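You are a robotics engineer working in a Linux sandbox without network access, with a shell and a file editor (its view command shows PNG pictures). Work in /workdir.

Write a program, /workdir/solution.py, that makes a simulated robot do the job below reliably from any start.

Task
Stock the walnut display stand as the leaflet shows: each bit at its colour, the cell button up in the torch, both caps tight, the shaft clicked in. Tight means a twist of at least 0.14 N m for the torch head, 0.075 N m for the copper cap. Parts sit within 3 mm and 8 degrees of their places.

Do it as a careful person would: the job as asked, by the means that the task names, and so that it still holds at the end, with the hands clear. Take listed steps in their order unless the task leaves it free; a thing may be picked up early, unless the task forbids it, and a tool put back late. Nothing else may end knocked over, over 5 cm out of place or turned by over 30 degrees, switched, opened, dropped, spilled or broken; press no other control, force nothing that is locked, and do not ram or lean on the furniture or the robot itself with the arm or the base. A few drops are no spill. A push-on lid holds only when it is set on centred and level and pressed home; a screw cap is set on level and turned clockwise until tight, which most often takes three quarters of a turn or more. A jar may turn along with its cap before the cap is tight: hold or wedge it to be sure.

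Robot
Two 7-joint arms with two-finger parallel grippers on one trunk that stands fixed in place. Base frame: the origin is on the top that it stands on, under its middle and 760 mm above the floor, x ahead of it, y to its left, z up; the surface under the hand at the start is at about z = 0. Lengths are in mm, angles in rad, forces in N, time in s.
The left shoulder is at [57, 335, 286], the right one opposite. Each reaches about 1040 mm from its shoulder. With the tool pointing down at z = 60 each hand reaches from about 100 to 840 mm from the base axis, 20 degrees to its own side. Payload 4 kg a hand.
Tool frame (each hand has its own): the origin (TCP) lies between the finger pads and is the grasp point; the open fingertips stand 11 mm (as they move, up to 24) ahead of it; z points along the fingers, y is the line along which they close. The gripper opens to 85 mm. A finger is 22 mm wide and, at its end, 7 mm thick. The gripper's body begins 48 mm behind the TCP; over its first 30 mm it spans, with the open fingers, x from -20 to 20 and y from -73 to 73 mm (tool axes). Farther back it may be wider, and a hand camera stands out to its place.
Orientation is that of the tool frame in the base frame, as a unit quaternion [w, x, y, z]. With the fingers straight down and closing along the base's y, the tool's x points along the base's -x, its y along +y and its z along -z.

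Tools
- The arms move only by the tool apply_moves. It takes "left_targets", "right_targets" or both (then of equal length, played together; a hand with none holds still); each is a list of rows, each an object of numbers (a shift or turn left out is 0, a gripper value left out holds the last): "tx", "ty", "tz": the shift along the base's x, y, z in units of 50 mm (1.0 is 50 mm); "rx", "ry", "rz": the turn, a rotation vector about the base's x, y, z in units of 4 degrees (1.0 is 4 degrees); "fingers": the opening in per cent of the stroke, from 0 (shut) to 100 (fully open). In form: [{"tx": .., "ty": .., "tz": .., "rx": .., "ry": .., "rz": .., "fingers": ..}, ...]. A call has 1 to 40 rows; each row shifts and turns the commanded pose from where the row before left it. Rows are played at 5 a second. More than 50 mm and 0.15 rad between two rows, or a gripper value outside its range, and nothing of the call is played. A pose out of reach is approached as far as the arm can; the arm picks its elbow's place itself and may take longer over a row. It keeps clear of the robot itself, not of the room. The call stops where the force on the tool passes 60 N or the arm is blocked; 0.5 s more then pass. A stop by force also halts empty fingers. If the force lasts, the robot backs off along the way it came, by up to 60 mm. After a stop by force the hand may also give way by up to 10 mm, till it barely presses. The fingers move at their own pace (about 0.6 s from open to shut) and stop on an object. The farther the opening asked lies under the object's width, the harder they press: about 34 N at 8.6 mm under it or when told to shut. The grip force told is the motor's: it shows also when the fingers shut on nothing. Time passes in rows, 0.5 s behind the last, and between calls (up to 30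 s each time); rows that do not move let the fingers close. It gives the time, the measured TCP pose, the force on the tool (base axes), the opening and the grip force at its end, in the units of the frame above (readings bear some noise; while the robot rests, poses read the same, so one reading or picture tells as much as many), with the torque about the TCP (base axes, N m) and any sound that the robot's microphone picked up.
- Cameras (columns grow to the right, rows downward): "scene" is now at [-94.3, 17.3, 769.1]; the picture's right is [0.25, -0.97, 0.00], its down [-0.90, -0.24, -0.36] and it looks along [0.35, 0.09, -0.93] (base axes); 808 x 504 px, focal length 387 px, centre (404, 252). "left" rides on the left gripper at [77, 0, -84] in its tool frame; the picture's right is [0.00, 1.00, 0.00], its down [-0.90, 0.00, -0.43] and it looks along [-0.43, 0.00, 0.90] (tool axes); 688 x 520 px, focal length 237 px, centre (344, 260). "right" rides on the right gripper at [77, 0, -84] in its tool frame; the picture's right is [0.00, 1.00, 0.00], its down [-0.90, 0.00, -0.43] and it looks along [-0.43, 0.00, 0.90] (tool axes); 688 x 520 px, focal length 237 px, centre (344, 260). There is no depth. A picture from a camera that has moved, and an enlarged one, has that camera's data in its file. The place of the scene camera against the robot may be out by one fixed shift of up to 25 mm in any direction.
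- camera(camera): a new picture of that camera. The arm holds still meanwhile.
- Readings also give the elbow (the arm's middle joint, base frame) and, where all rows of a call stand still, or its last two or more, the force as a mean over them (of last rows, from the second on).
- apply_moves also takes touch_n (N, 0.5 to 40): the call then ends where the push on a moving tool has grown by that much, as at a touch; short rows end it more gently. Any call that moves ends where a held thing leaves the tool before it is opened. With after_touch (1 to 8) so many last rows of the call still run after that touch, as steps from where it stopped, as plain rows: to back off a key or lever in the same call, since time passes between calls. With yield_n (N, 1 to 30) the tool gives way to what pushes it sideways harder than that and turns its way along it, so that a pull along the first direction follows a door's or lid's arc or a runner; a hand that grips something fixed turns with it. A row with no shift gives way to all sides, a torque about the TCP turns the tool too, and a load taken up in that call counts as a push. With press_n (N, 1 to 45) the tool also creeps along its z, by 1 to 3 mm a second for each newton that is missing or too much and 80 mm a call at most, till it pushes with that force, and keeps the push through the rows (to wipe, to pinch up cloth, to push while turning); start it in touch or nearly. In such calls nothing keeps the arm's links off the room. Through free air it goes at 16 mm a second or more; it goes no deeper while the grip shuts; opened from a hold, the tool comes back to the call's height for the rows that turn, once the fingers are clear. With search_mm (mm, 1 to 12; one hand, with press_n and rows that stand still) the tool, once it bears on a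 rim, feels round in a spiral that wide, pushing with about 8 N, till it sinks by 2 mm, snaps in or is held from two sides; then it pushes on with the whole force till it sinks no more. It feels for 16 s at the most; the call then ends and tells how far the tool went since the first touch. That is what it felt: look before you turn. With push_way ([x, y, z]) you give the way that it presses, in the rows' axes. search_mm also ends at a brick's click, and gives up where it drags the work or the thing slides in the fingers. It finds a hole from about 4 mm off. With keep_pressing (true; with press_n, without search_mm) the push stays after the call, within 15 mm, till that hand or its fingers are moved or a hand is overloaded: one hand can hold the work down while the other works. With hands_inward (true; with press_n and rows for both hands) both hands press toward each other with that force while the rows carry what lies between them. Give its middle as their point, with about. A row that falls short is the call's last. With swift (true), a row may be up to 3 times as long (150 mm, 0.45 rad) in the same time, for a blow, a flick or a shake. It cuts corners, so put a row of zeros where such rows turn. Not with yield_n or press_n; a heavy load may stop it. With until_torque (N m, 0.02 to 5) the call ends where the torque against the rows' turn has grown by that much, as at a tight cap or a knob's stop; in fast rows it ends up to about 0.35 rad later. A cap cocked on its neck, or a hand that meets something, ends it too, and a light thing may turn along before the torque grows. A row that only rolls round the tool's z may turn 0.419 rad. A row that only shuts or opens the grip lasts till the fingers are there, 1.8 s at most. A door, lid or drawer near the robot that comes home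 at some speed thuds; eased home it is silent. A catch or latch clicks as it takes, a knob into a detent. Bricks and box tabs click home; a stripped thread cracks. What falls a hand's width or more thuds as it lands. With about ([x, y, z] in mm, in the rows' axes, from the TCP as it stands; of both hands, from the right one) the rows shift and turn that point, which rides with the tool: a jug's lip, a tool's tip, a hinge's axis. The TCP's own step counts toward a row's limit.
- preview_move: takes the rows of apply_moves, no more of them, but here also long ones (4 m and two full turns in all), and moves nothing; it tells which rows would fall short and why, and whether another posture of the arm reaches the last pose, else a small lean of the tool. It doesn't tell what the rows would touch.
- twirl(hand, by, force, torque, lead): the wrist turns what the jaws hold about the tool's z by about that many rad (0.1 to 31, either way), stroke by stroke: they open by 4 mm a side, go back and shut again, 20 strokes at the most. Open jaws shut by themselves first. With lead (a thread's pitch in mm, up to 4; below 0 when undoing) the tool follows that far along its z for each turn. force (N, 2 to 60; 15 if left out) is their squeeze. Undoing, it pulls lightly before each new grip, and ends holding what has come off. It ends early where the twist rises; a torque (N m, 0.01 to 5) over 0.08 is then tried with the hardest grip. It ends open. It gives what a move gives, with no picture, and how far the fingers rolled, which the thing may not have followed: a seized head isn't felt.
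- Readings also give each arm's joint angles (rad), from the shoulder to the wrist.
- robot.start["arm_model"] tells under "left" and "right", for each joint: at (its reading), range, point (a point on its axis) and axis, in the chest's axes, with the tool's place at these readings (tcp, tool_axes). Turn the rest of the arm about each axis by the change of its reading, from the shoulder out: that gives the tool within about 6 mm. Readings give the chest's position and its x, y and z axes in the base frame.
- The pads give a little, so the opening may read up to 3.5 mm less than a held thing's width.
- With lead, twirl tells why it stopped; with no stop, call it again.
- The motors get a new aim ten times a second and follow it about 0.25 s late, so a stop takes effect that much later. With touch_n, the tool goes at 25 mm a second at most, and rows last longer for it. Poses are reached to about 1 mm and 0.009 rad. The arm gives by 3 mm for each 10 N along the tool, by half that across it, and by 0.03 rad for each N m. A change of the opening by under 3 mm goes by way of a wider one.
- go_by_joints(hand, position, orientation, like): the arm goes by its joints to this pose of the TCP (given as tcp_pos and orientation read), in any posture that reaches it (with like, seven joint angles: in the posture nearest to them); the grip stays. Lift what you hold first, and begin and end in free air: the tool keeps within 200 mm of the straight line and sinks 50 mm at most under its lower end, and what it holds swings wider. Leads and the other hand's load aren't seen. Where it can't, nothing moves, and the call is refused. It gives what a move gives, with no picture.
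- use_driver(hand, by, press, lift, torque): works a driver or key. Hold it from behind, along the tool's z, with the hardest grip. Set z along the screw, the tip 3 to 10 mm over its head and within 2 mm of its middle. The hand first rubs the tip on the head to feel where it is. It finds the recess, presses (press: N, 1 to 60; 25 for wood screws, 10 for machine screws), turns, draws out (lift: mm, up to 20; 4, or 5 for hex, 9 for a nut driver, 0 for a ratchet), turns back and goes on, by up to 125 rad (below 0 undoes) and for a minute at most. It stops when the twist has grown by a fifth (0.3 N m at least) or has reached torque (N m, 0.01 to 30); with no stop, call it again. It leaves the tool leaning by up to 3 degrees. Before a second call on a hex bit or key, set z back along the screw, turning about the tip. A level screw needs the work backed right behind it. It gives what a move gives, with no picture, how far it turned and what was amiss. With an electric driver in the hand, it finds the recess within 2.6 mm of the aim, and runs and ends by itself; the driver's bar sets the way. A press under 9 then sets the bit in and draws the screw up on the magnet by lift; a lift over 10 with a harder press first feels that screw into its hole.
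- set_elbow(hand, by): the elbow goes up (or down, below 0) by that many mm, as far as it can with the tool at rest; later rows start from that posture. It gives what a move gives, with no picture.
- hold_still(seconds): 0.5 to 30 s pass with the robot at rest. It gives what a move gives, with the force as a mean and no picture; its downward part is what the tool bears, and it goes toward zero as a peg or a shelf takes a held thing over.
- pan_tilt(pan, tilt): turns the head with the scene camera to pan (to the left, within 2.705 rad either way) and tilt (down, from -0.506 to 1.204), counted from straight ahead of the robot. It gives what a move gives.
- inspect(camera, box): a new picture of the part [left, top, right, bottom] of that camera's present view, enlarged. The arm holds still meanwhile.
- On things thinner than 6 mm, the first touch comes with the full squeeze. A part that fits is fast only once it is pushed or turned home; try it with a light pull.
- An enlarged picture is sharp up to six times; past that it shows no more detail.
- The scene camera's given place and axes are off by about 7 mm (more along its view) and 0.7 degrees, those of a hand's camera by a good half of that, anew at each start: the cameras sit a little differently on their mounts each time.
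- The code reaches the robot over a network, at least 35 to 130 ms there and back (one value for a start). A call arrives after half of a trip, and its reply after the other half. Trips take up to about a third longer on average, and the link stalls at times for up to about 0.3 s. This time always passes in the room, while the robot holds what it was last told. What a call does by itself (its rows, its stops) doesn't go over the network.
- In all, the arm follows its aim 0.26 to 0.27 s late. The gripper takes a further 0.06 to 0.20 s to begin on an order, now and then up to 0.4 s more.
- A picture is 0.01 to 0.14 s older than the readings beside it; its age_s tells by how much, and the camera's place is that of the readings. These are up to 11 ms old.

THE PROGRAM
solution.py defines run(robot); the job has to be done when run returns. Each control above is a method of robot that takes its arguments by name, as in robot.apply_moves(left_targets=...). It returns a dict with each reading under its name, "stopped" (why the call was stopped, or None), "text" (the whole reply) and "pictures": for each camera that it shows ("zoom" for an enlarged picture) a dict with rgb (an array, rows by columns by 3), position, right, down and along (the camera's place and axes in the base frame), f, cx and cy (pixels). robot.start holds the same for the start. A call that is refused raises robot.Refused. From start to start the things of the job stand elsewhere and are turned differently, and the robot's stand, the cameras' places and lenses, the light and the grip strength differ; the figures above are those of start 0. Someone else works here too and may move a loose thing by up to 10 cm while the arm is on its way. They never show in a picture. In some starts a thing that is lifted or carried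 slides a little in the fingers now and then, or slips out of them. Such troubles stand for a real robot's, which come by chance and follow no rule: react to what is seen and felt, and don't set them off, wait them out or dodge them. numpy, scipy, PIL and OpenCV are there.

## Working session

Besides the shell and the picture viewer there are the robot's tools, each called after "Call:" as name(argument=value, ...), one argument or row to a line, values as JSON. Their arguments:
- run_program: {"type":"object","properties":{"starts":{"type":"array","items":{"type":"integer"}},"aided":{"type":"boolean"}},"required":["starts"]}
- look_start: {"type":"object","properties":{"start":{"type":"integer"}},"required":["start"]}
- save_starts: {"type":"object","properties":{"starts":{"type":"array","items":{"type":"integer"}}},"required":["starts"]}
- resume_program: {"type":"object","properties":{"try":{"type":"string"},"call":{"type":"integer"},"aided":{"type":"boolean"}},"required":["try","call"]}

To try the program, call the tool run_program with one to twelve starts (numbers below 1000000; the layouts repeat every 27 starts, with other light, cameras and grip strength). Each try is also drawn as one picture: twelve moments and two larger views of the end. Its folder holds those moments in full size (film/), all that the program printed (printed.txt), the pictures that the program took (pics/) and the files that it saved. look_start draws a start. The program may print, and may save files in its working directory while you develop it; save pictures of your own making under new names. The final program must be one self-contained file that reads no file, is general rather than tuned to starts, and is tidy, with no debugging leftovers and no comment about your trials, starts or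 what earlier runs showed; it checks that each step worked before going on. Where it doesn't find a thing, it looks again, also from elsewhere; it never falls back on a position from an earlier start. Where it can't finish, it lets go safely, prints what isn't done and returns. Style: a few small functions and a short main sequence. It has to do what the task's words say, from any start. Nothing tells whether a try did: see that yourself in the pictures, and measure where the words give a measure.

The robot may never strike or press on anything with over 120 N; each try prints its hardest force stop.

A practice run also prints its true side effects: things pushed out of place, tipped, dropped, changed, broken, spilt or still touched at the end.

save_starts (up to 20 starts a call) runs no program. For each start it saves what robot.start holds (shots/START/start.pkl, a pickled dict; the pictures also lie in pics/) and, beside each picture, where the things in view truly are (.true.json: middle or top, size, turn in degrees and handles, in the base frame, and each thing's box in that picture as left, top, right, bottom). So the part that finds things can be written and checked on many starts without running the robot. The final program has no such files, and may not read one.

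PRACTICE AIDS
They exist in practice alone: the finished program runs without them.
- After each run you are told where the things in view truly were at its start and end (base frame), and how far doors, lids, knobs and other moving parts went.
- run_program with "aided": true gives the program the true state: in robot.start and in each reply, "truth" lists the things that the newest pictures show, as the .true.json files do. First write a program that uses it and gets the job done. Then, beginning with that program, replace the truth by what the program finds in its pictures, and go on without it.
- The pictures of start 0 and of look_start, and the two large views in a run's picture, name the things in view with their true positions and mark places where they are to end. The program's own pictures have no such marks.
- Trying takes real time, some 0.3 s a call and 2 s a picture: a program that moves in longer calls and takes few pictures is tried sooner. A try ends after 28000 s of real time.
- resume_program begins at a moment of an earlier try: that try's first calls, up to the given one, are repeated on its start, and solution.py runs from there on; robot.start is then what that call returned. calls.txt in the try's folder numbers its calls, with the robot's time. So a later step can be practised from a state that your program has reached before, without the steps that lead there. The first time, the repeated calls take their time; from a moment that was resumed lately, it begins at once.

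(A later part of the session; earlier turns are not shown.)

```bash
cd /workdir/dev; cat src/b_vision.py
```

```text
# ---------------------------------------------------------------- vision

def reported_pose(picture):
    axes = np.c_[picture["right"], picture["down"], picture["along"]]
    return rigid(picture["position"], Rotation.from_matrix(axes).as_rotvec())


class View:
    """A picture of a hand's camera."""

    def __init__(self, picture, lens, opening):
        self.focal, self.centre = picture["f"], np.array([picture["cx"], picture["cy"]]) - 0.5
        self.reported, self.lens, self.opening = reported_pose(picture), lens, round(opening)
        self.rgb = cv2.GaussianBlur(np.asarray(picture["rgb"], np.float32), (0, 0), 0.8)
        self.size = np.array(self.rgb.shape[1::-1])

    @property
    def tool(self):
        return self.lens.tool_at(self.reported)

    @property
    def eye(self):
        return self.tool @ self.lens.pose

    def project(self, points):
        seen = apply(inv(self.eye), points)
        return self.centre + self.focal * seen[..., :2] / np.maximum(seen[..., 2:], 10)

    def spot(self, pixel, z):
        """The point at height z that a pixel shows."""
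        ray = self.eye[:3, :3] @ [*(pixel - self.centre) / self.focal, 1]
        return self.eye[:3, 3] + ray * (z - self.eye[2, 3]) / ray[2]

    def sample(self, image, pixels):
        flat = pixels.reshape(len(pixels), -1, 2).astype(np.float32)
        values = cv2.remap(image, flat, None, cv2.INTER_LINEAR, borderMode=cv2.BORDER_REPLICATE)
        return values.reshape(pixels.shape[:-1] + image.shape[2:])

    def mask(self, solids, grow=0):
        """The pixels that convex solids cover."""
        mask = np.zeros(self.rgb.shape[:2], np.uint8)
        for solid in solids:
            hull = cv2.convexHull(np.round(self.project(solid) * 4).astype(np.int32))
            cv2.fillConvexPoly(mask, hull, 1, shift=2)
        widen = cv2.dilate if grow > 0 else cv2.erode
        return widen(mask, np.ones((2 * abs(grow) + 1,) * 2, np.uint8)) > 0

    def covers(self, mask, pixels):
        """Which pixels lie under the mask or outside the picture."""
        inside = np.clip(pixels, 4, self.size - 5)
        column, row = np.round(inside).astype(int).T
        return mask[row, column] | np.any(inside != pixels, axis=1)

    def fingers(self):
        return [apply(self.tool, corners.reshape(-1, 3)) for corners, _ in hand_solids(self.opening)[:10]]


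def solids_of(things):
    return [apply(thing.pose, solid) for thing in things for solid in thing.solids]


def sides_of(loops):
    """The straight pieces of closed lines, as pairs of ends."""
    return np.vstack([np.empty((0, 2, 3)), *(np.stack([loop, np.roll(loop, -1, 0)], 1) for loop in loops)])


def dotted(sides, step):
    """Points along straight pieces, and the pieces' directions."""
    spans = sides[:, 1] - sides[:, 0]
    ends = np.cumsum(norm(spans, axis=1))
    marks = np.arange(step / 2, ends.max(initial=0), step)
    side = np.searchsorted(ends, marks)
    directions = unit(spans[side])
    return sides[side, 1] - (ends[side] - marks)[:, None] * directions, directions


def prism_edges(solid, eye):
    """The edges of a prism that face an eye; of a round one's sides, only the two outermost."""
    low, high = np.split(solid, 2)
    axis = high.mean(0) - low.mean(0)
    front = np.sum(np.cross(np.roll(low, -1, 0) - low, high - low) * (eye - low), axis=1) > 0
    upright = front | np.roll(front, 1) if len(low) <= 6 else front != np.roll(front, 1)
    return np.vstack([sides_of([low])[front | (axis @ (eye - low[0]) < 0)],
                      sides_of([high])[front | (axis @ (eye - high[0]) > 0)], np.stack([low, high], 1)[upright]])


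def visible_edges(view, thing, others):
    """Points on the thing's edges that the view shows: own place, direction, and whether a hole's."""
    where, eye, is_part = thing.pose, view.eye[:3, 3], isinstance(thing, Part)
    own_eye, step = apply(inv(where), eye), 1.2 if is_part else 2.5
    groups = [(*dotted(sides_of([loop for loop in loops if loop[:, 2].max() < own_eye[2]]), step), is_hole)
              for loops, is_hole in ((thing.lines, False), (thing.holes, True))]
    solids = sorted(thing.solids, key=lambda solid: abs(solid[:, 2].mean() - own_eye[2])) if is_part else []
    for k, solid in enumerate(solids):
        points, directions = dotted(prism_edges(solid, own_eye), step)
        front = view.mask([apply(where, nearer) for nearer in solids[:k]], -1)
        shown = ~view.covers(front, view.project(apply(where, points)))
        groups.append((points[shown], directions[shown], False))
    points, directions = (np.vstack([group[k] for group in groups]) for k in (0, 1))
    is_hole = np.repeat([group[2] for group in groups], [len(group[0]) for group in groups])
    placed = apply(where, points)
    nearer = [other for other in others if other is not thing and isinstance(other, Part) and (
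        not is_part or other.parent is thing or other is not thing.parent
        and norm(other.middle - eye) < norm(thing.middle - eye))]
    hidden = view.covers(view.mask(view.fingers() + solids_of(nearer), 4), view.project(placed))
    if is_part and isinstance(thing.parent, Thing):
        hidden |= placed[:, 2] < max(solid[:, 2].max() for solid in solids_of([thing.parent]))
    return points[~hidden], directions[~hidden], is_hole[~hidden]


def edge_strength(inner, outer, brightness, is_hole):
    """How marked the steps between pairs of colours are; at a hole's rim, only steps out of the dark."""
    step = (outer - inner) / np.sqrt(brightness + 15)
    grey = step.mean(2, keepdims=True)
    return np.where(is_hole[:, None], np.sqrt(3) * grey[..., 0], norm(grey + 2 * (step - grey), axis=2))


def bearings(view, thing, points, directions):
    """For points on edges: the picture's directions along and across, and its pixels per mm."""
    placed = apply(thing.pose, points)
    along = unit(view.project(apply(thing.pose, points + directions)) - view.project(placed))
    return along, np.c_[-along[:, 1], along[:, 0]], view.focal / apply(inv(view.eye), placed)[:, 2]


class Match:
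    """The edges in a picture that lie within reach of a thing's own."""

    def __init__(self, view, thing, others, reach):
        self.view, self.thing = view, thing
        points, directions, is_hole = visible_edges(view, thing, others)
        self.count, self.points, self.clarity = len(points), points[:0], np.zeros(0)
        if self.count < 8:
            return
        pixels = view.project(apply(thing.pose, points))
        along, outward, scale = bearings(view, thing, points, directions)
        steps = np.arange(-int(2 * reach * np.median(scale)) - 3, int(2 * reach * np.median(scale)) + 4) / 2
        strip = sum(view.sample(view.rgb, (pixels + k * along)[:, None] + steps[:, None] * outward[:, None])
                    for k in (-2, -1, 0, 1, 2)) / 5
        slope = edge_strength(strip[:, :-2], strip[:, 2:], strip.mean((1, 2), keepdims=True), is_hole)
        steps = steps[1:-1]
        peak = (slope * np.exp(-0.5 * (steps / scale[:, None] / reach) ** 2))[:, 1:-1].argmax(1) + 1
        before, top, after = (slope[np.arange(len(peak)), peak + k] for k in (-1, 0, 1))
        offset = steps[peak] + np.clip(0.25 * (before - after) / np.minimum(before - 2 * top + after, -1e-6), -0.5, 0.5)
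        found = (top >= before) & (top >= after) & (top > 0.15)
        self.points, self.outward, self.scale = points[found], outward[found], scale[found]
        self.pixels = (pixels + offset[:, None] * outward)[found]
        self.clarity = top[found] / (top[found] + 0.6)

    def errors(self):
        """How far the model's edges are from the picture's."""
        if not len(self.points):
            return np.zeros(0)
        pixels = self.view.project(apply(self.thing.pose, self.points))
        return np.sum((pixels - self.pixels) * self.outward, axis=1) / self.scale


def adjust(pairs, unknowns, others, reaches, matches=None):
    """Moves things till their edges fall on those in the pictures.

    pairs are (view, thing); unknowns are (thing, axes to move in, spread along and about each).
    Matches that are given serve for the first round.
    """
    starts = [thing.pose for thing, _, _ in unknowns]
    spreads = np.concatenate([spread for _, _, spread in unknowns]).astype(float)
    free, moves = spreads > 0, np.zeros(len(spreads))

    def move(values):
        moves[free] = values
        for (thing, axes, _), start, by in zip(unknowns, starts, moves.reshape(-1, 6)):
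            thing.put(thing.parent, axes @ rigid(by[:3], by[3:] * DEG) @ inv(axes) @ start)

    def errors(values):
        move(values)
        off = np.concatenate([match.errors() * match.clarity for match in matches]) / (0.2 * reach)
        return np.r_[np.sign(off) * np.sqrt(np.log1p(off ** 2)), values / spreads[free]]

    for reach in reaches:
        matches = matches or [Match(view, thing, others, reach) for view, thing in pairs]
        move(least_squares(errors, moves[free], max_nfev=8).x)
        matches = None


def support(views, things, others):
    """The share of the things' visible edges that the pictures bear out, from 0 to 1."""
    total = count = 0
    for view, thing in itertools.product(views, things):
        match = Match(view, thing, others, 1.5)
        if len(match.points):
            total += np.sum(match.clarity / (1 + (match.errors() * match.scale / (1 + 0.3 * match.scale)) ** 4))
        count += match.count
    return total / (count + 10)


def hunt(views, thing, others, shifts, yaws=(0,)):
    """Gives a thing that one of the shifts and turns at which the pictures show most of its edges."""
    start, centre = thing.pose, rigid(apply(thing.pose, thing.solids[0].mean(0)))
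    grain, fits = np.sort(norm(shifts - shifts[0], axis=1))[1], []
    for yaw in yaws:
        thing.put(thing.parent, centre @ pose(yaw=yaw) @ inv(centre) @ start)
        votes, count = -norm(shifts, axis=1) / 100, 10
        for view in views:
            points, directions, is_hole = visible_edges(view, thing, others)
            if len(points):
                _, outward, scale = bearings(view, thing, points, directions)
                pixels = view.project(apply(thing.pose, points)[:, None] + shifts)
                across = (outward * np.maximum(0.6 * grain * scale, 1)[:, None])[:, None]
                inner, outer = view.sample(view.rgb, pixels - across), view.sample(view.rgb, pixels + across)
                strength = np.maximum(edge_strength(inner, outer, outer.mean(2, keepdims=True), is_hole), 0)
                votes, count = votes + np.sum(strength / (strength + 2), axis=0), count + len(points)
        fits.append((votes.max() / count, rigid(shifts[votes.argmax()]) @ thing.pose))
    thing.put(thing.parent, max(fits, key=lambda fit: fit[0])[1])


def slide(views, thing, others, reaches, spread=20, riders=()):
    """Fits a thing that may have shifted and turned a little on the level; gives its support."""
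    centre = apply(thing.pose, thing.solids[0].mean(0))
    turning = spread * 50 / np.ptp(solids_of([thing])[0][:, :2], axis=0).max()
    adjust(list(itertools.product(views, [thing, *riders])),
           [(thing, rigid(centre), (spread, spread, 0, 0, 0, turning))], others, reaches)
    return support(views, [thing, *riders], others)


def refit(views, part, others, reach):
    """Fits a part that is within reach of where it is thought to be; gives its support."""
    yaws = (0,) if part.parent else range(-9, 10, 3) if part.pose[2, 2] < 0.9 else (
        range(-30, 30, 6) if part.faces == 6 else (0,))
    hunt(views, part, others, level(np.mgrid[-9:10, -9:10].reshape(2, -1).T * reach / 9, 0), yaws)
    return slide(views, part, others, (1.2, 0.8), 2 if part.parent is None else 0.7)


def fit_load(view, part, others, slip):
    """Fits a held part that may have slid by as much as slip, or swung, between the pads."""
    before, across, along = part.local, view.tool[:3, 1], part.pose[:3, 2]
    axes = rigid(view.tool[:3, 3])
    axes[:3, :3] = np.c_[np.cross(across, along), across, along]

    def fit(spread):
        adjust([(view, part)], [(part, axes, (0.4, 0.2, spread, 0.2, 0.4, 0))], others, (1.2, 0.8))
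        return support([view], [part], others)

    score = fit(0.2)
    steady, part.local = blend(before, part.local, 0.6), before
    if slip:
        hunt([view], part, others, np.outer(np.linspace(-slip, slip, 41), along))
    if not slip or fit(1) < score + 0.1:
        part.local = steady
    return support([view], [part], others)


def edge_map(views, points):
    """How edges run on a level grid of points, as complex numbers of twice their angle."""
    total, seen = 0, 0
    for view in views:
        pixels = view.project(points)
        flat = view.sample(np.sqrt(cv2.GaussianBlur(view.rgb, (0, 0), 1.2) + 15), pixels)
        runs = np.sum((np.gradient(flat, axis=0) + 1j * np.gradient(flat, axis=1)) ** 2, axis=2)
        shown = ~view.covers(view.mask(view.fingers(), 4), pixels.reshape(-1, 2)).reshape(runs.shape)
        total, seen = total + shown * runs / (np.abs(runs) + 0.15), seen + shown
    return gaussian_filter(total / np.maximum(seen, 1), 0.9).astype(np.complex64)


def board_guesses(views, thing, yaws, count=5, cell=3):
    """The poses at which a flat thing's lowest edges agree best with those in the pictures."""
    points, directions = dotted(sides_of(thing.lines + thing.holes), cell / 2)
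    z = points[:, 2].min()
    points, directions = points[points[:, 2] < z + 1], directions[points[:, 2] < z + 1]
    shape = (256, 256 if len(views) == 1 else 384)
    cells = (np.moveaxis(np.indices(shape), 0, -1) - np.array(shape) / 2) * cell
    grid = np.dstack([cells + np.mean([view.eye[:2, 3] for view in views], 0), np.full(shape, z)])
    spectrum = fft2(edge_map(views, grid))
    scores = []
    for yaw in yaws:
        rows, columns = np.round(apply(pose(yaw=yaw), points)[:, :2] / cell).astype(int).T
        kernel = np.zeros(shape, np.complex64)
        np.add.at(kernel, (rows, columns), -(np.exp(1j * yaw * DEG) * (directions @ [1, 1j, 0])) ** 2)
        scores.append(ifft2(spectrum * fft2(kernel).conj()).real)
    scores, guesses = np.array(scores), []
    for _ in range(count):
        k, row, column = np.unravel_index(scores.argmax(), scores.shape)
        guesses.append(pose(*grid[row, column, :2], yaw=yaws[k]))
        alike = np.abs((np.array(yaws) - yaws[k] + 180) % 360 - 180) < 20
        scores[alike, max(row - 8, 0):row + 9, max(column - 8, 0):column + 9] = -np.inf
    return guesses


def find_board(views, thing, riders=(), taken=(), yaws=range(0, 360, 3)):
    """Finds the stand, a tray or the leaflet away from the things taken; gives its support."""
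    whole = len(dotted(sides_of(thing.lines + thing.holes), 2.5)[0])
    fits = [(0, thing.local)]
    for guess in board_guesses(views, thing, yaws):
        if any(norm((guess - other.pose)[:3, 3]) < 100 for other in taken):
            continue
        thing.put(None, guess)
        score = slide(views, thing, riders, (7, 4, 2), riders=riders)
        shown = sum(len(visible_edges(view, thing, [])[0]) for view in views) / whole
        fits.append((score * min(shown / 0.7, 1), thing.pose))
    score, thing.local = max(fits, key=lambda fit: fit[0])
    return score


def colours(view):
    """Hue in degrees, saturation and value of each pixel; dark pixels count as pale."""
    return cv2.cvtColor((view.rgb * view.lens.gains + 30).astype(np.float32) / 255, cv2.COLOR_RGB2HSV)


def likeness(view, colour):
    """How much each pixel is of a colour, from 0 to 1."""
    hue, leeway, least = colour
    hues, saturations, _ = cv2.split(colours(view))
    off = (hues - hue + 180) % 360 - 180
    return np.exp(-(off / leeway) ** 4) * np.clip((saturations - least) / 0.12 + 0.5, 0, 1)


def resting_poses(part):
    """The ways in which a part can rest on the table, with its first solid over the origin."""
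    middle = part.solids[0].mean(0)
    lying = pose(z=part.width / 2, pitch=90) @ pose(yaw=90, z=-middle[2])
    return [pose()] + [pose(yaw=yaw) @ lying for yaw in range(0, 360, 12)]


def contrast(view, like, part, search=0):
    """How much more of the part's colour its body shows than the band round it, and at what shift."""
    solids = solids_of([part])
    whole, body = view.mask(solids), view.mask(solids[:1])
    if body.sum() < 20:
        return 0, np.zeros(2)
    x, y, w, h = cv2.boundingRect(whole.astype(np.uint8))
    width = max(3, int(5 * view.focal / norm(part.middle - view.eye[:3, 3])))
    whole, body = (np.pad(mask[y:y + h, x:x + w], width).astype(np.float32) for mask in (whole, body))
    band = cv2.dilate(whole, np.ones((2 * width + 1,) * 2, np.uint8)) - whole
    pad = width + search
    patch = np.pad(like, pad)[y:y + h + 2 * pad, x:x + w + 2 * pad]
    scores = cv2.matchTemplate(patch, body / body.sum() - 1.5 * band / band.sum(), cv2.TM_CCORR)
    _, best, _, where = cv2.minMaxLoc(scores)
    return best, np.array(where) - search


def loose_guesses(view, part, others):
    """Per patch of the part's colour on the table: a score, and poses that would explain it."""
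    like = likeness(view, part.colour) * ~view.mask(solids_of(others), 1)
    patches = cv2.morphologyEx((like > 0.5).astype(np.uint8), cv2.MORPH_CLOSE, np.ones((3, 3), np.uint8))
    _, _, boxes, centres = cv2.connectedComponentsWithStats(patches)
    for area, centre in zip(boxes[1:, 4], centres[1:]):
        x, y, _ = view.spot(centre, 15)
        across = np.sqrt(area) * apply(inv(view.eye), [x, y, 15])[2] / view.focal
        if not (0.5 * part.width < across < 4 * part.width and 40 < x < 640 and abs(y) < 600):
            continue
        guesses = []
        for rest in resting_poses(part):
            z = apply(rest, part.solids[0].mean(0))[2]
            part.put(None, pose(*view.spot(centre, z)[:2]) @ rest)
            score, shift = contrast(view, like, part, int(view.focal / 35))
            guesses.append((score, pose(*view.spot(centre + shift, z)[:2]) @ rest))
        lying = max(guesses[1:], key=lambda guess: guess[0])
        turned = lying[1] @ pose(z=2 * part.solids[0][:, 2].mean()) @ rigid(turn=(0, np.pi, 0))
        yield max(guesses[0][0], lying[0]), [guesses[0][1], lying[1], turned]


def fit_loose(view, part, others, guesses):
    """Gives the part the best pose near the guesses; tells how well edges and colour bear it out."""
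    like, fits = likeness(view, part.colour), []
    for guess in guesses:
        part.put(None, guess)
        fits.append((refit([view], part, others, 8), part.pose))
    edges, part.local = max(fits, key=lambda fit: fit[0])
    return edges, contrast(view, like, part)[0]


def side_colour(view, part):
    """The colour of the side of a part's first solid that faces the camera, as a point in a plane."""
    centre = apply(part.pose, part.solids[0].mean(0))
    toward = unit((view.eye[:3, 3] - centre) * [1, 1, 0])
    return spot_colour(view, centre + toward * part.width / 2 + np.outer(np.arange(-6, 3), [0, 0, 1]))


def spot_colour(view, points):
    hue, saturation, _ = view.sample(colours(view), view.project(points)).T
    tint = np.minimum(saturation / 0.3, 1) * np.exp(1j * hue * DEG)
    return np.median(tint.real) + 1j * np.median(tint.imag)
```

```bash
cd /workdir/dev; cat src/c_motion.py src/d_plan.py
```

```text
# ---------------------------------------------------------------- moving a hand

def path(start, end, step=40, whole_turns=0):
    """Poses from start to end, a row apart: a straight line, a swing of the tool's z and a roll."""
    axis = np.cross(start[:3, 2], end[:3, 2])
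    swing = unit(axis) * np.arctan2(norm(axis), start[:3, 2] @ end[:3, 2])
    roll = turn_of(inv(rigid(turn=swing) @ start) @ end)[2] + 2 * np.pi * whole_turns
    shift = (end - start)[:3, 3]
    count = int(np.ceil(max(norm(shift) / step, np.hypot(norm(swing), roll) / 0.145) - 0.01))
    poses = []
    for share in np.arange(1, count + 1) / max(count, 1):
        poses.append(rigid(turn=swing * share) @ start @ rigid(turn=(0, 0, roll * share)))
        poses[-1][:3, 3] = start[:3, 3] + shift * share
    return poses


def rows_through(poses):
    keys = "tx", "ty", "tz", "rx", "ry", "rz"
    return [dict(zip(keys, map(float, [*(b - a)[:3, 3] / 50, *turn_of(b @ inv(a)) / (4 * DEG)])))
            for a, b in zip(poses, poses[1:])]


class Hand:
    """One arm with its gripper and camera.

    pose is where the tool is. aim is where its rows count from: the robot does not tell it, and
    the tool scatters round it by up to a millimetre, so it is averaged over the moves since a stop.
    """

    def __init__(self, robot, side):
        self.robot, self.side, self.sign = robot, side, 1 if side == "left" else -1
        self.lens = Lens(side + " camera", local=LENS)
        self.reply, self.load, self.parked = robot.start, None, False
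        self.pose, self.aim, self.moves = self.measured, self.measured, 0
        self.lens.compare(reported_pose(robot.start["pictures"][side]), self.measured)

    def reading(self, name):
        return self.reply[f"{self.side}_{name}"]

    @property
    def measured(self):
        w, *xyz = self.reading("orientation")
        return rigid(self.reading("tcp_pos"), Rotation.from_quat([*xyz, w]).as_rotvec())

    @property
    def opening(self):
        return self.reading("opening")

    def call(self, control, **arguments):
        """Uses a control; tells why it stopped, if it did."""
        self.reply = getattr(self.robot, control)(**arguments)
        before, self.pose = self.pose, self.measured
        if self.reply["stopped"] or not self.is_at(self.aim):
            self.aim, self.moves = self.pose, 1
        elif norm((self.pose - before)[:3, 3]) > 2:
            self.moves = min(self.moves + 1, 8)
            self.aim = blend(self.aim, self.pose, 1 / self.moves)
        self.check_load()
        return self.reply["stopped"]

    def rows(self, rows, **guard):
        return self.call("apply_moves", **{self.side + "_targets": rows}, **guard)

    def play(self, poses, opening=None, **guard):
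        """Goes through poses; tells why it stopped, if it did."""
        for first in range(0, len(poses), 40):
            rows = rows_through([self.aim, *poses[first:first + 40]])
            if opening is not None:
                rows[0]["fingers"] = min(opening / 0.85, 100)
            self.aim = poses[first:first + 40][-1]
            if self.rows(rows, **guard):
                return self.reply["stopped"]
        return None

    def move(self, target, step=40, **guard):
        return self.play(path(self.aim, target, step), **guard)

    def grip(self, opening):
        self.rows([{"fingers": min(opening / 0.85, 100)}])

    def press(self, force, **search):
        self.moves = 0
        self.rows([{"tz": 0}] * 3, press_n=force, push_way=[0, 0, -1], **search)
        self.aim = self.pose

    def check_load(self):
        """Notes the loss of what the hand should hold."""
        if self.load and self.opening < self.load.width / 2:
            part, self.load = self.load, None
            part.parent, part.local = None, None
            raise Mishap(f"the {part.name} slipped out of the fingers")

    def is_at(self, target):
        off = inv(target) @ self.measured
        return norm(off[:3, 3]) < 6 and norm(turn_of(off)) < 0.04

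    def can_reach(self, target):
        """Whether the robot knows a posture that takes the tool there, clear of its own body."""
        poses = path(self.aim, raised(target, 120), whole_turns=self.way_round(target))[::-4][::-1]
        rows = rows_through([self.aim, *poses, target])
        text = self.robot.preview_move(**{self.side + "_targets": rows})["text"]
        return "fall short" not in text or "another" in text

    def by_joints(self, target):
        """Goes to a pose in free air and takes the usual posture there."""
        *xyz, w = Rotation.from_matrix(target[:3, :3]).as_quat()
        before, self.aim, self.moves = self.aim, target, 8
        try:
            self.call("go_by_joints", hand=self.side, position=target[:3, 3].tolist(),
                      orientation=[float(value) for value in (w, *xyz)], like=posture(self.sign, target).tolist())
        except self.robot.Refused:
            self.aim, self.moves = before, 0

    def is_contorted(self):
        """Whether the elbow or the wrist has strayed from the usual posture."""
        angles, usual = np.array(self.reading("joint angles")), posture(self.sign, self.measured)
        return (norm(self.reading("elbow") - elbow_for(self.sign, self.measured)) > 110
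                or np.abs(angles - usual)[[1, 3, 5]].max() > 0.6 or np.abs(angles - usual)[[0, 2, 4]].max() > 1.5)

    def way_round(self, target):
        """The whole turns to add to the shortest roll so that the wrist stays within its range."""
        wanted = self.sign * (posture(self.sign, target)[6] - self.reading("joint angles")[6])
        return round((wanted - turn_of(inv(self.pose) @ target)[2]) / (2 * np.pi))

    def picture(self, box):
        picture = self.robot.inspect(camera=self.side, box=[int(round(side)) for side in box])["pictures"]["zoom"]
        self.lens.compare(reported_pose(picture), self.measured)
        view = View(picture, self.lens, self.opening)
        self.pose = view.tool
        return view

    def look(self, point, half_width):
        """An enlarged picture of what lies round a point."""
        camera = self.robot.start["pictures"][self.side]
        x, y, z = apply(inv(self.measured @ self.lens.pose), point)
        size = np.array(camera["rgb"].shape[1::-1])
        half = size / 2 * np.clip(2 * camera["f"] * half_width / z / size[0], 1 / 6, 0.99)
        centre = np.clip([camera["cx"] + camera["f"] * x / z, camera["cy"] + camera["f"] * y / z], half, size - half)
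        return self.picture([*centre - half, *centre + half])


def headroom(hand, poses, blocks):
    """How far the poses must rise for the hand and its load to pass over everything."""
    points = hand_points(round(hand.opening))[::3]
    if hand.load:
        points = np.vstack([points, *(apply(hand.load.local, solid) for solid in hand.load.solids)])
    swept = np.vstack([apply(where, points) for where in poses])
    rises = [CLUTTER_HEIGHT - swept[:, 2].min()]
    for block in blocks:
        low = swept[swept[:, 2] < block[-1] + 20]
        rises.append(block[-1] + 20 - low[distances(low, block)[0] < 28, 2].min(initial=np.inf))
    return max(rises)


def route(hand, target, blocks):
    """The two poses between which the hand crosses over to a target."""
    ends = [hand.aim, target]
    lowest = min(end[2, 3] for end in ends)
    flat = [raised(end, lowest - end[2, 3]) for end in ends]
    height = lowest + headroom(hand, flat[:1] + path(*flat, whole_turns=hand.way_round(target)), blocks)
    return [raised(end, max(height - end[2, 3], 0)) for end in ends]


def travel(bench, hand, target, opening=None):
    """Takes a hand up, over and down to a pose in free air."""
    if hand.parked:
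        hand.parked, hand.moves = False, 0
    blocks = bench.blocks()
    up, over = route(hand, target, blocks)
    if hand.is_contorted():
        hand.move(raised(up, 40))
        hand.by_joints(hand.aim)
        up, over = route(hand, target, blocks)
    hand.play(path(hand.aim, up) + path(up, over, whole_turns=hand.way_round(target)) + path(over, target), opening)
    if not hand.is_at(target):
        up, over = (raised(end, 70) for end in route(hand, target, blocks))
        hand.move(up)
        hand.by_joints(over)
        if hand.is_at(over):
            hand.play(path(hand.aim, target), opening)
    if not hand.is_at(target):
        raise Mishap(f"the {hand.side} hand cannot get there")


# ---------------------------------------------------------------- choosing a grasp

@dataclass
class Goal:
    """Where a part is let go: on what (None for the table), in which pose on it, how far inside."""
    parent: Thing
    local: np.ndarray
    depth: float = 0

    @property
    def pose(self):
        return self.local if self.parent is None else self.parent.pose @ self.local


@dataclass
class Plan:
    hand: Hand
    grip: np.ndarray    # the tool's pose on the part
    span: float         # the part's width between the pads
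    goal: Goal


def grips(part):
    """Ways to hold a part as it rests: cost, the tool's pose on it, and its span."""
    up = inv(part.pose)[:3, 2]
    if up[2] > 0.9:
        angles = [(360 * k / part.faces, lean, (abs(lean) / 15) ** 1.5)
                  for k in range(part.faces) for lean in (0, 15, -15, 28, -28, 42, -42, 56)]
    else:
        top = np.arctan2(up[1], up[0]) / DEG
        angles = [(top + 90 - 90 * side, side * lean, abs(lean - 50) / 30)
                  for side in (1, -1) for lean in (25, 33, 41, 49, 57, 65, 78, 90, 105, 120, 135)]
    for (around, lean, cost), (rank, hold), offset in itertools.product(angles, enumerate(part.holds), part.offsets):
        span = np.ptp(apply(pose(yaw=-around), part.solids[0])[:, 1])
        sine, cosine = np.sin(lean * DEG), np.cos(lean * DEG)
        if up[2] > 0.9:
            aside = -sine * min((part.solids[0][:, 2].max() - hold) / 3, 10)
        else:
            aside = np.sign(lean) * (11 * abs(cosine) - min(part.width / 2 - 1.8, 10))
        hold = hold if abs(lean) < 70 else part.length / 2 - 11
        tips = pose(offset, yaw=around) @ pose(aside, 0, hold + 11 * abs(sine), pitch=lean) @ DOWN
        yield cost + 0.7 * rank + abs(offset) / 30, tips @ pose(z=-fingertip(span)), span


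def strain(hand, tool):
    """0 if the arm takes a pose with ease, more as it gets awkward, and infinite if it cannot."""
    free = min(slack(hand.sign, tool), slack(hand.sign, raised(tool, 90)) + 0.05)
    return np.inf if free < 0.12 else 5 * max(0.45 - free, 0) + max(-hand.sign * tool[1, 3] - 30, 0) / 100


def best_plan(bench, part, goals):
    """The easiest way to take a part to one of the goals; None if there is none."""
    blocks, costs = np.vstack([bench.blocks(but=part), footprints(TRUNK)]), {}

    def cost_at(hand, tool, span):
        key = hand.side, round(span), np.round(tool * [30, 30, 30, 1]).astype(int).tobytes()
        if key not in costs:
            cost = strain(hand, tool) + bench.bad_luck(hand, tool)
            costs[key] = cost if cost == np.inf else cost + crowding(tool, span + GAP, blocks)
        return costs[key]

    best, least, ends = None, np.inf, [goal.pose for goal in goals]
    for (cost, grip, span), hand in itertools.product(sorted(grips(part), key=lambda way: way[0]), bench.hands):
        pick, cost = part.pose @ grip, cost + hand.parked
        if cost >= least or cost + cost_at(hand, pick, span) >= least:
            continue
        wrist = posture(hand.sign, pick)[6]
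        cost += cost_at(hand, pick, span) + 0.2 * abs(wrist - hand.reading("joint angles")[6])
        for goal, end in zip(goals, ends):
            if cost + cost_at(hand, end @ grip, span) < least:
                total = cost + cost_at(hand, end @ grip, span) + 0.2 * abs(wrist - posture(hand.sign, end @ grip)[6])
                if total < least:
                    best, least = Plan(hand, grip, span, goal), total
    return best


def checked_plan(bench, part, goals):
    """The easiest plan whose two ends the robot says that it can reach."""
    for _ in range(12):
        plan = best_plan(bench, part, goals)
        if plan is None:
            return None
        make_room(bench, plan.hand)
        ends = (end @ plan.grip for end in (part.pose, plan.goal.pose))
        beyond = next((tool for tool in ends if not plan.hand.can_reach(tool)), None)
        if beyond is None:
            return plan
        bench.failures.append((plan.hand, beyond, np.inf))
    return None


def seat_goals(part):
    x, y, z = part.seat
    return [Goal(part.holder, pose(x, y, z + part.drop, 360 * k / part.turns), part.depth)
            for k in range(part.turns)]


def free_spots(bench, part, count=5):
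    """Bare places on the table, those at a handy distance from the robot first."""
    grid = np.dstack([*np.meshgrid(np.arange(60, 600, 3), np.arange(-520, 520, 3), indexing="ij"),
                      np.zeros((180, 347))])
    taken = np.abs(edge_map(bench.overview, grid)) > 0.22
    for block in np.vstack([bench.blocks(but=part), footprints(TRUNK)]):
        taken |= distances(grid.reshape(-1, 3), block)[0].reshape(taken.shape) == 0
    room = 3 * cv2.distanceTransform(np.pad(~taken, 1).astype(np.uint8), cv2.DIST_L2, 3)[1:-1, 1:-1]
    merit = np.minimum(room, 60) - np.abs(grid[..., 0] - 340) / 12 - norm(grid - part.middle, axis=2) / 40
    merit[room < 25] = -np.inf
    for _ in range(count):
        spot = grid[np.unravel_index(merit.argmax(), merit.shape)]
        if merit.max() > -np.inf:
            yield pose(*spot)
        merit[norm(grid - spot, axis=2) < 70] = -np.inf


def detour_plan(bench, part):
    """A plan that sets a part down where, or how, it can be taken to its seat."""
    origin = part.parent, part.pose
    upright = [pose(yaw=yaw) for yaw in range(0, 360, 30)]
    for rests, spot in itertools.product((upright, resting_poses(part)[1::3]), list(free_spots(bench, part))):
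        goals = []
        for rest in rests:
            part.put(None, spot @ rest)
            if (goals and rests is upright) or best_plan(bench, part, seat_goals(part)):
                goals.append(Goal(None, spot @ rest))
        part.put(*origin)
        plan = goals and checked_plan(bench, part, goals)
        if plan:
            return plan
    raise Mishap(f"no hand can take the {part.name} to its place")
```

```bash
cd /workdir/dev; cat src/e_job.py
```

```text
# ---------------------------------------------------------------- what is where

STATIONS = [(340, 190), (450, 400), (210, 330), (430, 90)]    # x and sideways distance for overviews
SURE = 0.3                                                    # support that counts as seeing a thing


class Bench:
    """All that is known about the hands and the things on the table."""

    def __init__(self, robot):
        self.hands = [Hand(robot, "right"), Hand(robot, "left")]
        self.stand, *self.trays = make_boards()
        self.leaflet = make_leaflet()
        self.parts = make_parts(self.stand, *self.trays)
        self.overview, self.failures, self.done = [], [], []
        for part in self.parts[4:]:
            part.parent, part.local = part.tray, pose(*part.nest)

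    def things(self):
        """The things whose place is known."""
        def is_known(thing):
            return not isinstance(thing, Thing) or thing.local is not None and is_known(thing.parent)

        return [thing for thing in [self.stand, *self.trays, self.leaflet, *self.parts] if is_known(thing)]

    def riders(self, board):
        return [part for part in self.parts if part.parent is board]

    def blocks(self, but=None):
        resting = [thing for thing in self.things() if thing is not but and not isinstance(thing.parent, Hand)]
        return footprints(solids_of(resting)).reshape(-1, 7)

    def bad_luck(self, hand, tool):
        """The cost of poses like those in which the hand has failed before."""
        return sum(cost for other, failed, cost in self.failures if other is hand
                   and norm((tool - failed)[:3, 3]) < 30 and norm((tool - failed)[:3, :3]) < 0.55)


def park(bench, hand):
    if not hand.parked:
        travel(bench, hand, pose(290, 520 * hand.sign, 330, 150 * hand.sign) @ DOWN)
        hand.parked = True


def make_room(bench, hand):
    """Parks the other hand."""
    park(bench, next(other for other in bench.hands if other is not hand))


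def take_overview(bench, station):
    """Takes both hands high over the table and a picture with each."""
    hands = sorted(bench.hands, key=lambda hand: hand.sign * hand.measured[1, 3])
    for hand in hands:
        target = pose(station[0], station[1] * hand.sign, 390) @ DOWN
        if bench.overview:
            travel(bench, hand, target, 85)
        else:
            hand.move(raised(hand.aim, max(390 - hand.aim[2, 3], 0)))
            hand.by_joints(target)
    bench.overview = [hand.picture((145, 0, 543, 301)) for hand in bench.hands]
    return bench.overview


def close_views(bench, hand):
    """Pictures of the stand from three places, with the wrist turned three ways."""
    x, y = bench.stand.pose[:2, 3]
    make_room(bench, hand)
    views = []
    for wrist, aside in ((2.1, -40), (0, 0), (-2.1, 40), (-1, 0), (1, 40)):
        tools = [pose(max(x, 215), y + aside * hand.sign, 175, yaw) @ pose(30) @ DOWN for yaw in range(0, 360, 10)]
        tool = min(tools, key=lambda tool: abs(posture(hand.sign, tool)[6] - wrist))
        if len(views) < 3 and hand.can_reach(tool):
            travel(bench, hand, tool)
            views.append(hand.picture((165, 40, 523, 311)))
    return views


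def calibrate(bench):
    """Learns how each camera sits on its hand from pictures of the stand."""
    stand = bench.stand
    for station in STATIONS:
        fits = [(find_board([view], stand), stand.local) for view in take_overview(bench, station)]
        score, stand.local = max(fits, key=lambda fit: fit[0])
        if score < SURE:
            continue
        rough, matches = stand.pose, []
        yaws = np.arctan2(rough[1, 0], rough[0, 0]) / DEG + np.arange(-6, 7, 3)
        for view in bench.overview + [view for hand in bench.hands for view in close_views(bench, hand)]:
            if find_board([view], stand, yaws=yaws) > SURE / 2 and norm((stand.pose - rough)[:3, 3]) < 25:
                matches.append(Match(view, stand, [], 3))
        stand.local = rough
        views = [match.view for match in matches]
        unknowns = [(stand, rigid(rough[:3, 3]), (20, 20, 0, 0, 0, 5))]
        unknowns += [(hand.lens, LENS, (3, 3, 3, 0.5, 0.5, 0.5)) for hand in bench.hands]
        if len(views) >= 6:
            adjust([(view, stand) for view in views], unknowns, [], (15, 3, 2, 1.5, 1), matches)
            if min(support([view], [stand], []) for view in views) > SURE:
                return
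        for hand in bench.hands:
            hand.lens.local = LENS
    raise Mishap("the stand cannot be made out")


def find_boards(bench, views):
    """Confirms or finds the stand, the trays and the leaflet; those not seen become unknown."""
    taken = []
    for board in [bench.stand, *bench.trays, bench.leaflet]:
        riders = bench.riders(board)
        yaws = range(-110, -69, 2) if board is bench.leaflet else range(0, 360, 3)
        if board.local is None or slide(views, board, riders, (4, 2), 5, riders) < SURE:
            if find_board(views, board, riders, taken, yaws) < SURE:
                board.local = None
                continue
        taken.append(board)
    for view in views if bench.leaflet in taken else ():
        paper = view.rgb[view.mask([apply(bench.leaflet.pose, bench.leaflet.holes[0])], -5)]
        if len(paper) > 2000:
            white = np.percentile(paper, 60, axis=0)
            view.lens.gains = white.mean() / white


def is_in_nest(bench, part, views):
    part.parent, part.local = part.tray, pose(*part.nest)
    view = min(views, key=lambda view: norm(view.eye[:3, 3] - part.middle))
    body = view.mask(solids_of([part])[:1])
    return body.any() and likeness(view, part.colour)[body].mean() > 0.3


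def search(bench, part, views):
    """Looks for a part in its nest, then closely at each patch of its colour on the table."""
    if part.colour and part.tray.local is not None and is_in_nest(bench, part, views):
        return
    part.parent, part.local = None, None
    others = bench.things()
    patches = [(score, guesses, hand) for hand, view in zip(bench.hands, views) if part.colour
               for score, guesses in loose_guesses(view, part, others) if score > 0.15]
    for _, guesses, hand in sorted(patches, key=lambda patch: -patch[0])[:4]:
        part.put(None, guesses[0])
        edges, colour = fit_loose(hand.look(part.middle, 75), part, others, guesses)
        if edges > SURE and colour > 0.2:
            return
    part.local = None


def survey(bench, wanted):
    """Looks over the table, from further stations too, till the boards and the parts wanted are found."""
    for station in STATIONS:
        views = take_overview(bench, station)
        find_boards(bench, views)
        for part in wanted:
            if part.local is None:
                search(bench, part, views)
        missing = [thing.name for thing in [bench.stand, *bench.trays, *wanted] if thing.local is None]
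        if not missing:
            return
    print("Not found:", ", ".join(missing))


def sight(bench, view, thing):
    """Refines the place of a thing from a close picture; tells whether it is there."""
    before, others = thing.local, bench.things()
    if isinstance(thing, Part):
        score = refit([view], thing, others, 2 if thing.parent else 7)
    else:
        score = slide([view], thing, others, (4, 2, 1), 4, bench.riders(thing) if thing in bench.trays else ())
    if score < SURE:
        thing.local = before
    return score >= SURE


def match_bits(bench):
    """Gives each bit the hole in the rail whose dot has its colour."""
    rail = next(part for part in bench.parts if part.name == "bit rail")
    bits = [part for part in bench.parts if part.holder is rail]
    tray, hand = rail.tray, bench.hands[int(rail.tray.pose[1, 3] > 0)]
    make_room(bench, hand)
    travel(bench, hand, tray.pose @ pose(0, -15, 150, -90) @ pose(0) @ DOWN, 85)
    view = hand.look(apply(tray.pose, [0, -20, 30]), 90)
    if not sight(bench, view, tray):
        raise Mishap("the grey tray has moved")
    dots = [spot_colour(view, apply(rail.pose, level(ring(1.2), 16, x, -6))) for x, _ in RAIL_HOLES]
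    bands = [side_colour(view, bit) for bit in bits]
    nests = [bit.nest for bit in bits]
    for bit, k in zip(bits, linear_sum_assignment(np.abs(np.subtract.outer(dots, bands)))[1]):
        bit.nest, bit.local = nests[k], pose(*nests[k])
        bit.colour = (np.angle(bands[k]) / DEG, 18, 0.2) if abs(bands[k]) > 0.5 else None


# ---------------------------------------------------------------- the steps

def hover_over(tool, hand_opening):
    """A pose above a grasp from which the camera sees the part and the fingers are clear of it."""
    lowest = apply(tool, hand_points(round(hand_opening)))[:, 2].min()
    return raised(tool, max(70, 100 - lowest))


def approach(bench, part):
    """Plans, hovers over the part and looks, till the picture bears out the plan."""
    for _ in range(4):
        plan = checked_plan(bench, part, seat_goals(part)) or detour_plan(bench, part)
        hand, assumed = plan.hand, part.pose
        make_room(bench, hand)
        travel(bench, hand, hover_over(assumed @ plan.grip, plan.span), plan.span + GAP + 20)
        carrier = part.parent or part
        view = hand.look(part.middle, 110 if part.parent else 60)
        if not sight(bench, view, carrier):
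            carrier.local = None
            raise Mishap(f"the {carrier.name} is not where it was")
        support([view], [part], bench.things())
        moved = inv(assumed) @ part.pose
        if norm(moved[:3, 3]) < 5 and norm(turn_of(moved)) < 10 * DEG:
            return plan
    raise Mishap(f"the {part.name} cannot be made out")


def pick(bench, part, plan):
    """Lowers the fingers round the part, feeling for anything in the way, shuts them and lifts."""
    hand, above, tool = plan.hand, plan.hand.aim, part.pose @ plan.grip
    top = max(solid[:, 2].max() for solid in solids_of([part]))
    entry = top + 6 - apply(tool, hand_points(round(plan.span + GAP)))[:, 2].min()
    hand.play(path(hand.aim, raised(tool, entry), 15), plan.span + GAP)
    blocked = hand.move(tool, 5, touch_n=4) or not hand.is_at(tool)
    off = (inv(tool) @ hand.pose)[:3, 3] * [0.7, 0, 0.7]
    if not blocked:
        hand.grip(0)
    if blocked or not -3.5 < hand.opening - plan.span < 1.5:
        hand.grip(plan.span + GAP + 4)
        hand.move(raised(hand.aim, above[2, 3] - hand.aim[2, 3]), 15)
        bench.failures.append((hand, tool, 4))
        raise Mishap(f"the fingers missed the {part.name}")
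    part.parent, part.local, hand.load = hand, inv(plan.grip @ rigid(off)), part
    hand.move(raised(hand.aim, 20), 7)


def take_aim(bench, hand, goal, half_width, slip):
    """Looks at the load and the goal together; gives the tool's pose that puts the one in the other."""
    view = hand.look(apply(goal.pose, [0, 0, goal.depth + half_width / 10]), half_width)
    if goal.parent:
        board = goal.parent.parent or goal.parent
        if half_width > 60 and not sight(bench, view, board):
            board.local = None
            raise Mishap(f"the {board.name} is not where it was")
        if goal.parent is not board:
            sight(bench, view, goal.parent)
    fit_load(view, hand.load, bench.things(), slip)
    return goal.pose @ inv(hand.load.local)


def insert(bench, hand, goal, tool):
    """Lowers the load into its goal. Where it lands on the rim, looks, lifts a little and aims again."""
    part = hand.load
    for attempt in range(6):
        hand.move(raised(tool, goal.depth + 3), 6)
        hand.move(raised(tool, -2.5), 2.5 if goal.depth < 30 else 4, touch_n=5)
        if hand.pose[2, 3] - tool[2, 3] < max(goal.depth - 1.4, 0) or not goal.depth:
            break
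        tool = take_aim(bench, hand, goal, 45, 0)
    else:
        hand.move(raised(tool, goal.depth + 2))
        hand.press(10, search_mm=5)
    if goal.depth and (hand.pose[2, 3] - tool[2, 3] > 1.2 or part.force > 15):
        hand.move(raised(tool, -part.force / 3), 2.5, touch_n=part.force)
    return hand.pose[2, 3] - tool[2, 3] < max(goal.depth / 3, 1.4)


def put(bench, part, plan, goal):
    """Carries the part to a goal, puts it in, lets go and draws back."""
    hand = plan.hand
    for _ in range(2):
        travel(bench, hand, raised(goal.pose @ inv(part.local), goal.depth + 20))
        if insert(bench, hand, goal, take_aim(bench, hand, goal, 100, 10)):
            part.parent, part.local, hand.load = goal.parent, goal.local, None
            hand.grip(plan.span + GAP)
            hand.move(hover_over(hand.aim, plan.span), 15)
            return
        hand.move(raised(hand.aim, 10), 10)
    raise Mishap(f"the {part.name} does not go in")


def carry(bench, part):
    """Takes a part one move nearer to its seat; if that fails, back to where it was."""
    plan = approach(bench, part)
    sunk = max(solid[:, 2].max() for solid in part.parent.solids) - part.local[2, 3] if part.parent else 0
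    origin = Goal(part.parent, part.local, sunk)
    pick(bench, part, plan)
    try:
        put(bench, part, plan, plan.goal)
    except Mishap:
        if plan.hand.load:
            put(bench, part, plan, origin)
        raise
    if part.parent is part.holder:
        part.local = raised(part.local, -part.drop)
        support([plan.hand.look(part.middle, 70)], [part], bench.things())


def screw(bench, part):
    """Turns a cap that sits on its neck clockwise till it is tight."""
    blocks = np.vstack([bench.blocks(but=part), footprints(TRUNK)])
    grip = pose(z=part.holds[0] + 1) @ DOWN @ pose(z=-fingertip(part.width))

    def cost(hand, yaw):
        sweep = [part.pose @ pose(yaw=yaw - back) @ grip for back in range(0, 136, 45)]
        wrist = hand.sign * posture(hand.sign, sweep[0])[6]
        return (4 * hand.parked + abs(wrist + 1) + bench.bad_luck(hand, sweep[0])
                + sum(strain(hand, tool) + crowding(tool, part.width + GAP, blocks) for tool in sweep))

    hand, yaw = min(itertools.product(bench.hands, range(0, 360, 20)), key=lambda way: cost(*way))
    tool = part.pose @ pose(yaw=yaw) @ grip
    bench.failures.append((hand, tool, 4))
    make_room(bench, hand)
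    travel(bench, hand, hover_over(tool, part.width), part.width + GAP + 4)
    hand.move(raised(tool, part.length), 20)
    reason = hand.move(tool, 5, touch_n=4)
    for _ in range(2):
        reason = reason or hand.call("twirl", hand=hand.side, by=24, force=15, torque=part.torque, lead=1.5)
    sunk = tool[2, 3] - hand.measured[2, 3]
    hand.grip(part.width + GAP + 4)
    hand.move(hover_over(hand.aim, part.width), 15)
    part.local = raised(part.local, -min(sunk, 4))
    support([hand.look(part.middle, 70)], [part], bench.things())
    if "torque asked for" not in (reason or ""):
        raise Mishap(f"the {part.name} is not tight")


def stock(bench, part):
    """Gets one part into its place, looking afresh after each mishap."""
    for _ in range(6):
        try:
            if not {part, bench.stand} <= set(bench.things()):
                survey(bench, [part])
            if not {part, bench.stand} <= set(bench.things()):
                return
            if part.name == "bit rail" and part.parent is part.tray:
                match_bits(bench)
            if part.parent is not part.holder:
                carry(bench, part)
            if part.parent is part.holder:
                if part.torque:
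                    screw(bench, part)
                bench.done.append(part)
                return
        except Mishap as mishap:
            print(f"{part.name}: {mishap}")


def run(robot):
    bench = Bench(robot)
    try:
        calibrate(bench)
        survey(bench, bench.parts[:4])
        for part in bench.parts:
            if part.holder is bench.stand or part.holder in bench.done:
                stock(bench, part)
    except Mishap as mishap:
        print(mishap)
    for hand in bench.hands:
        park(bench, hand)
    undone = [part.name for part in bench.parts if part not in bench.done]
    print("Not done: " + ", ".join(undone) if undone else "The stand is stocked.")
```

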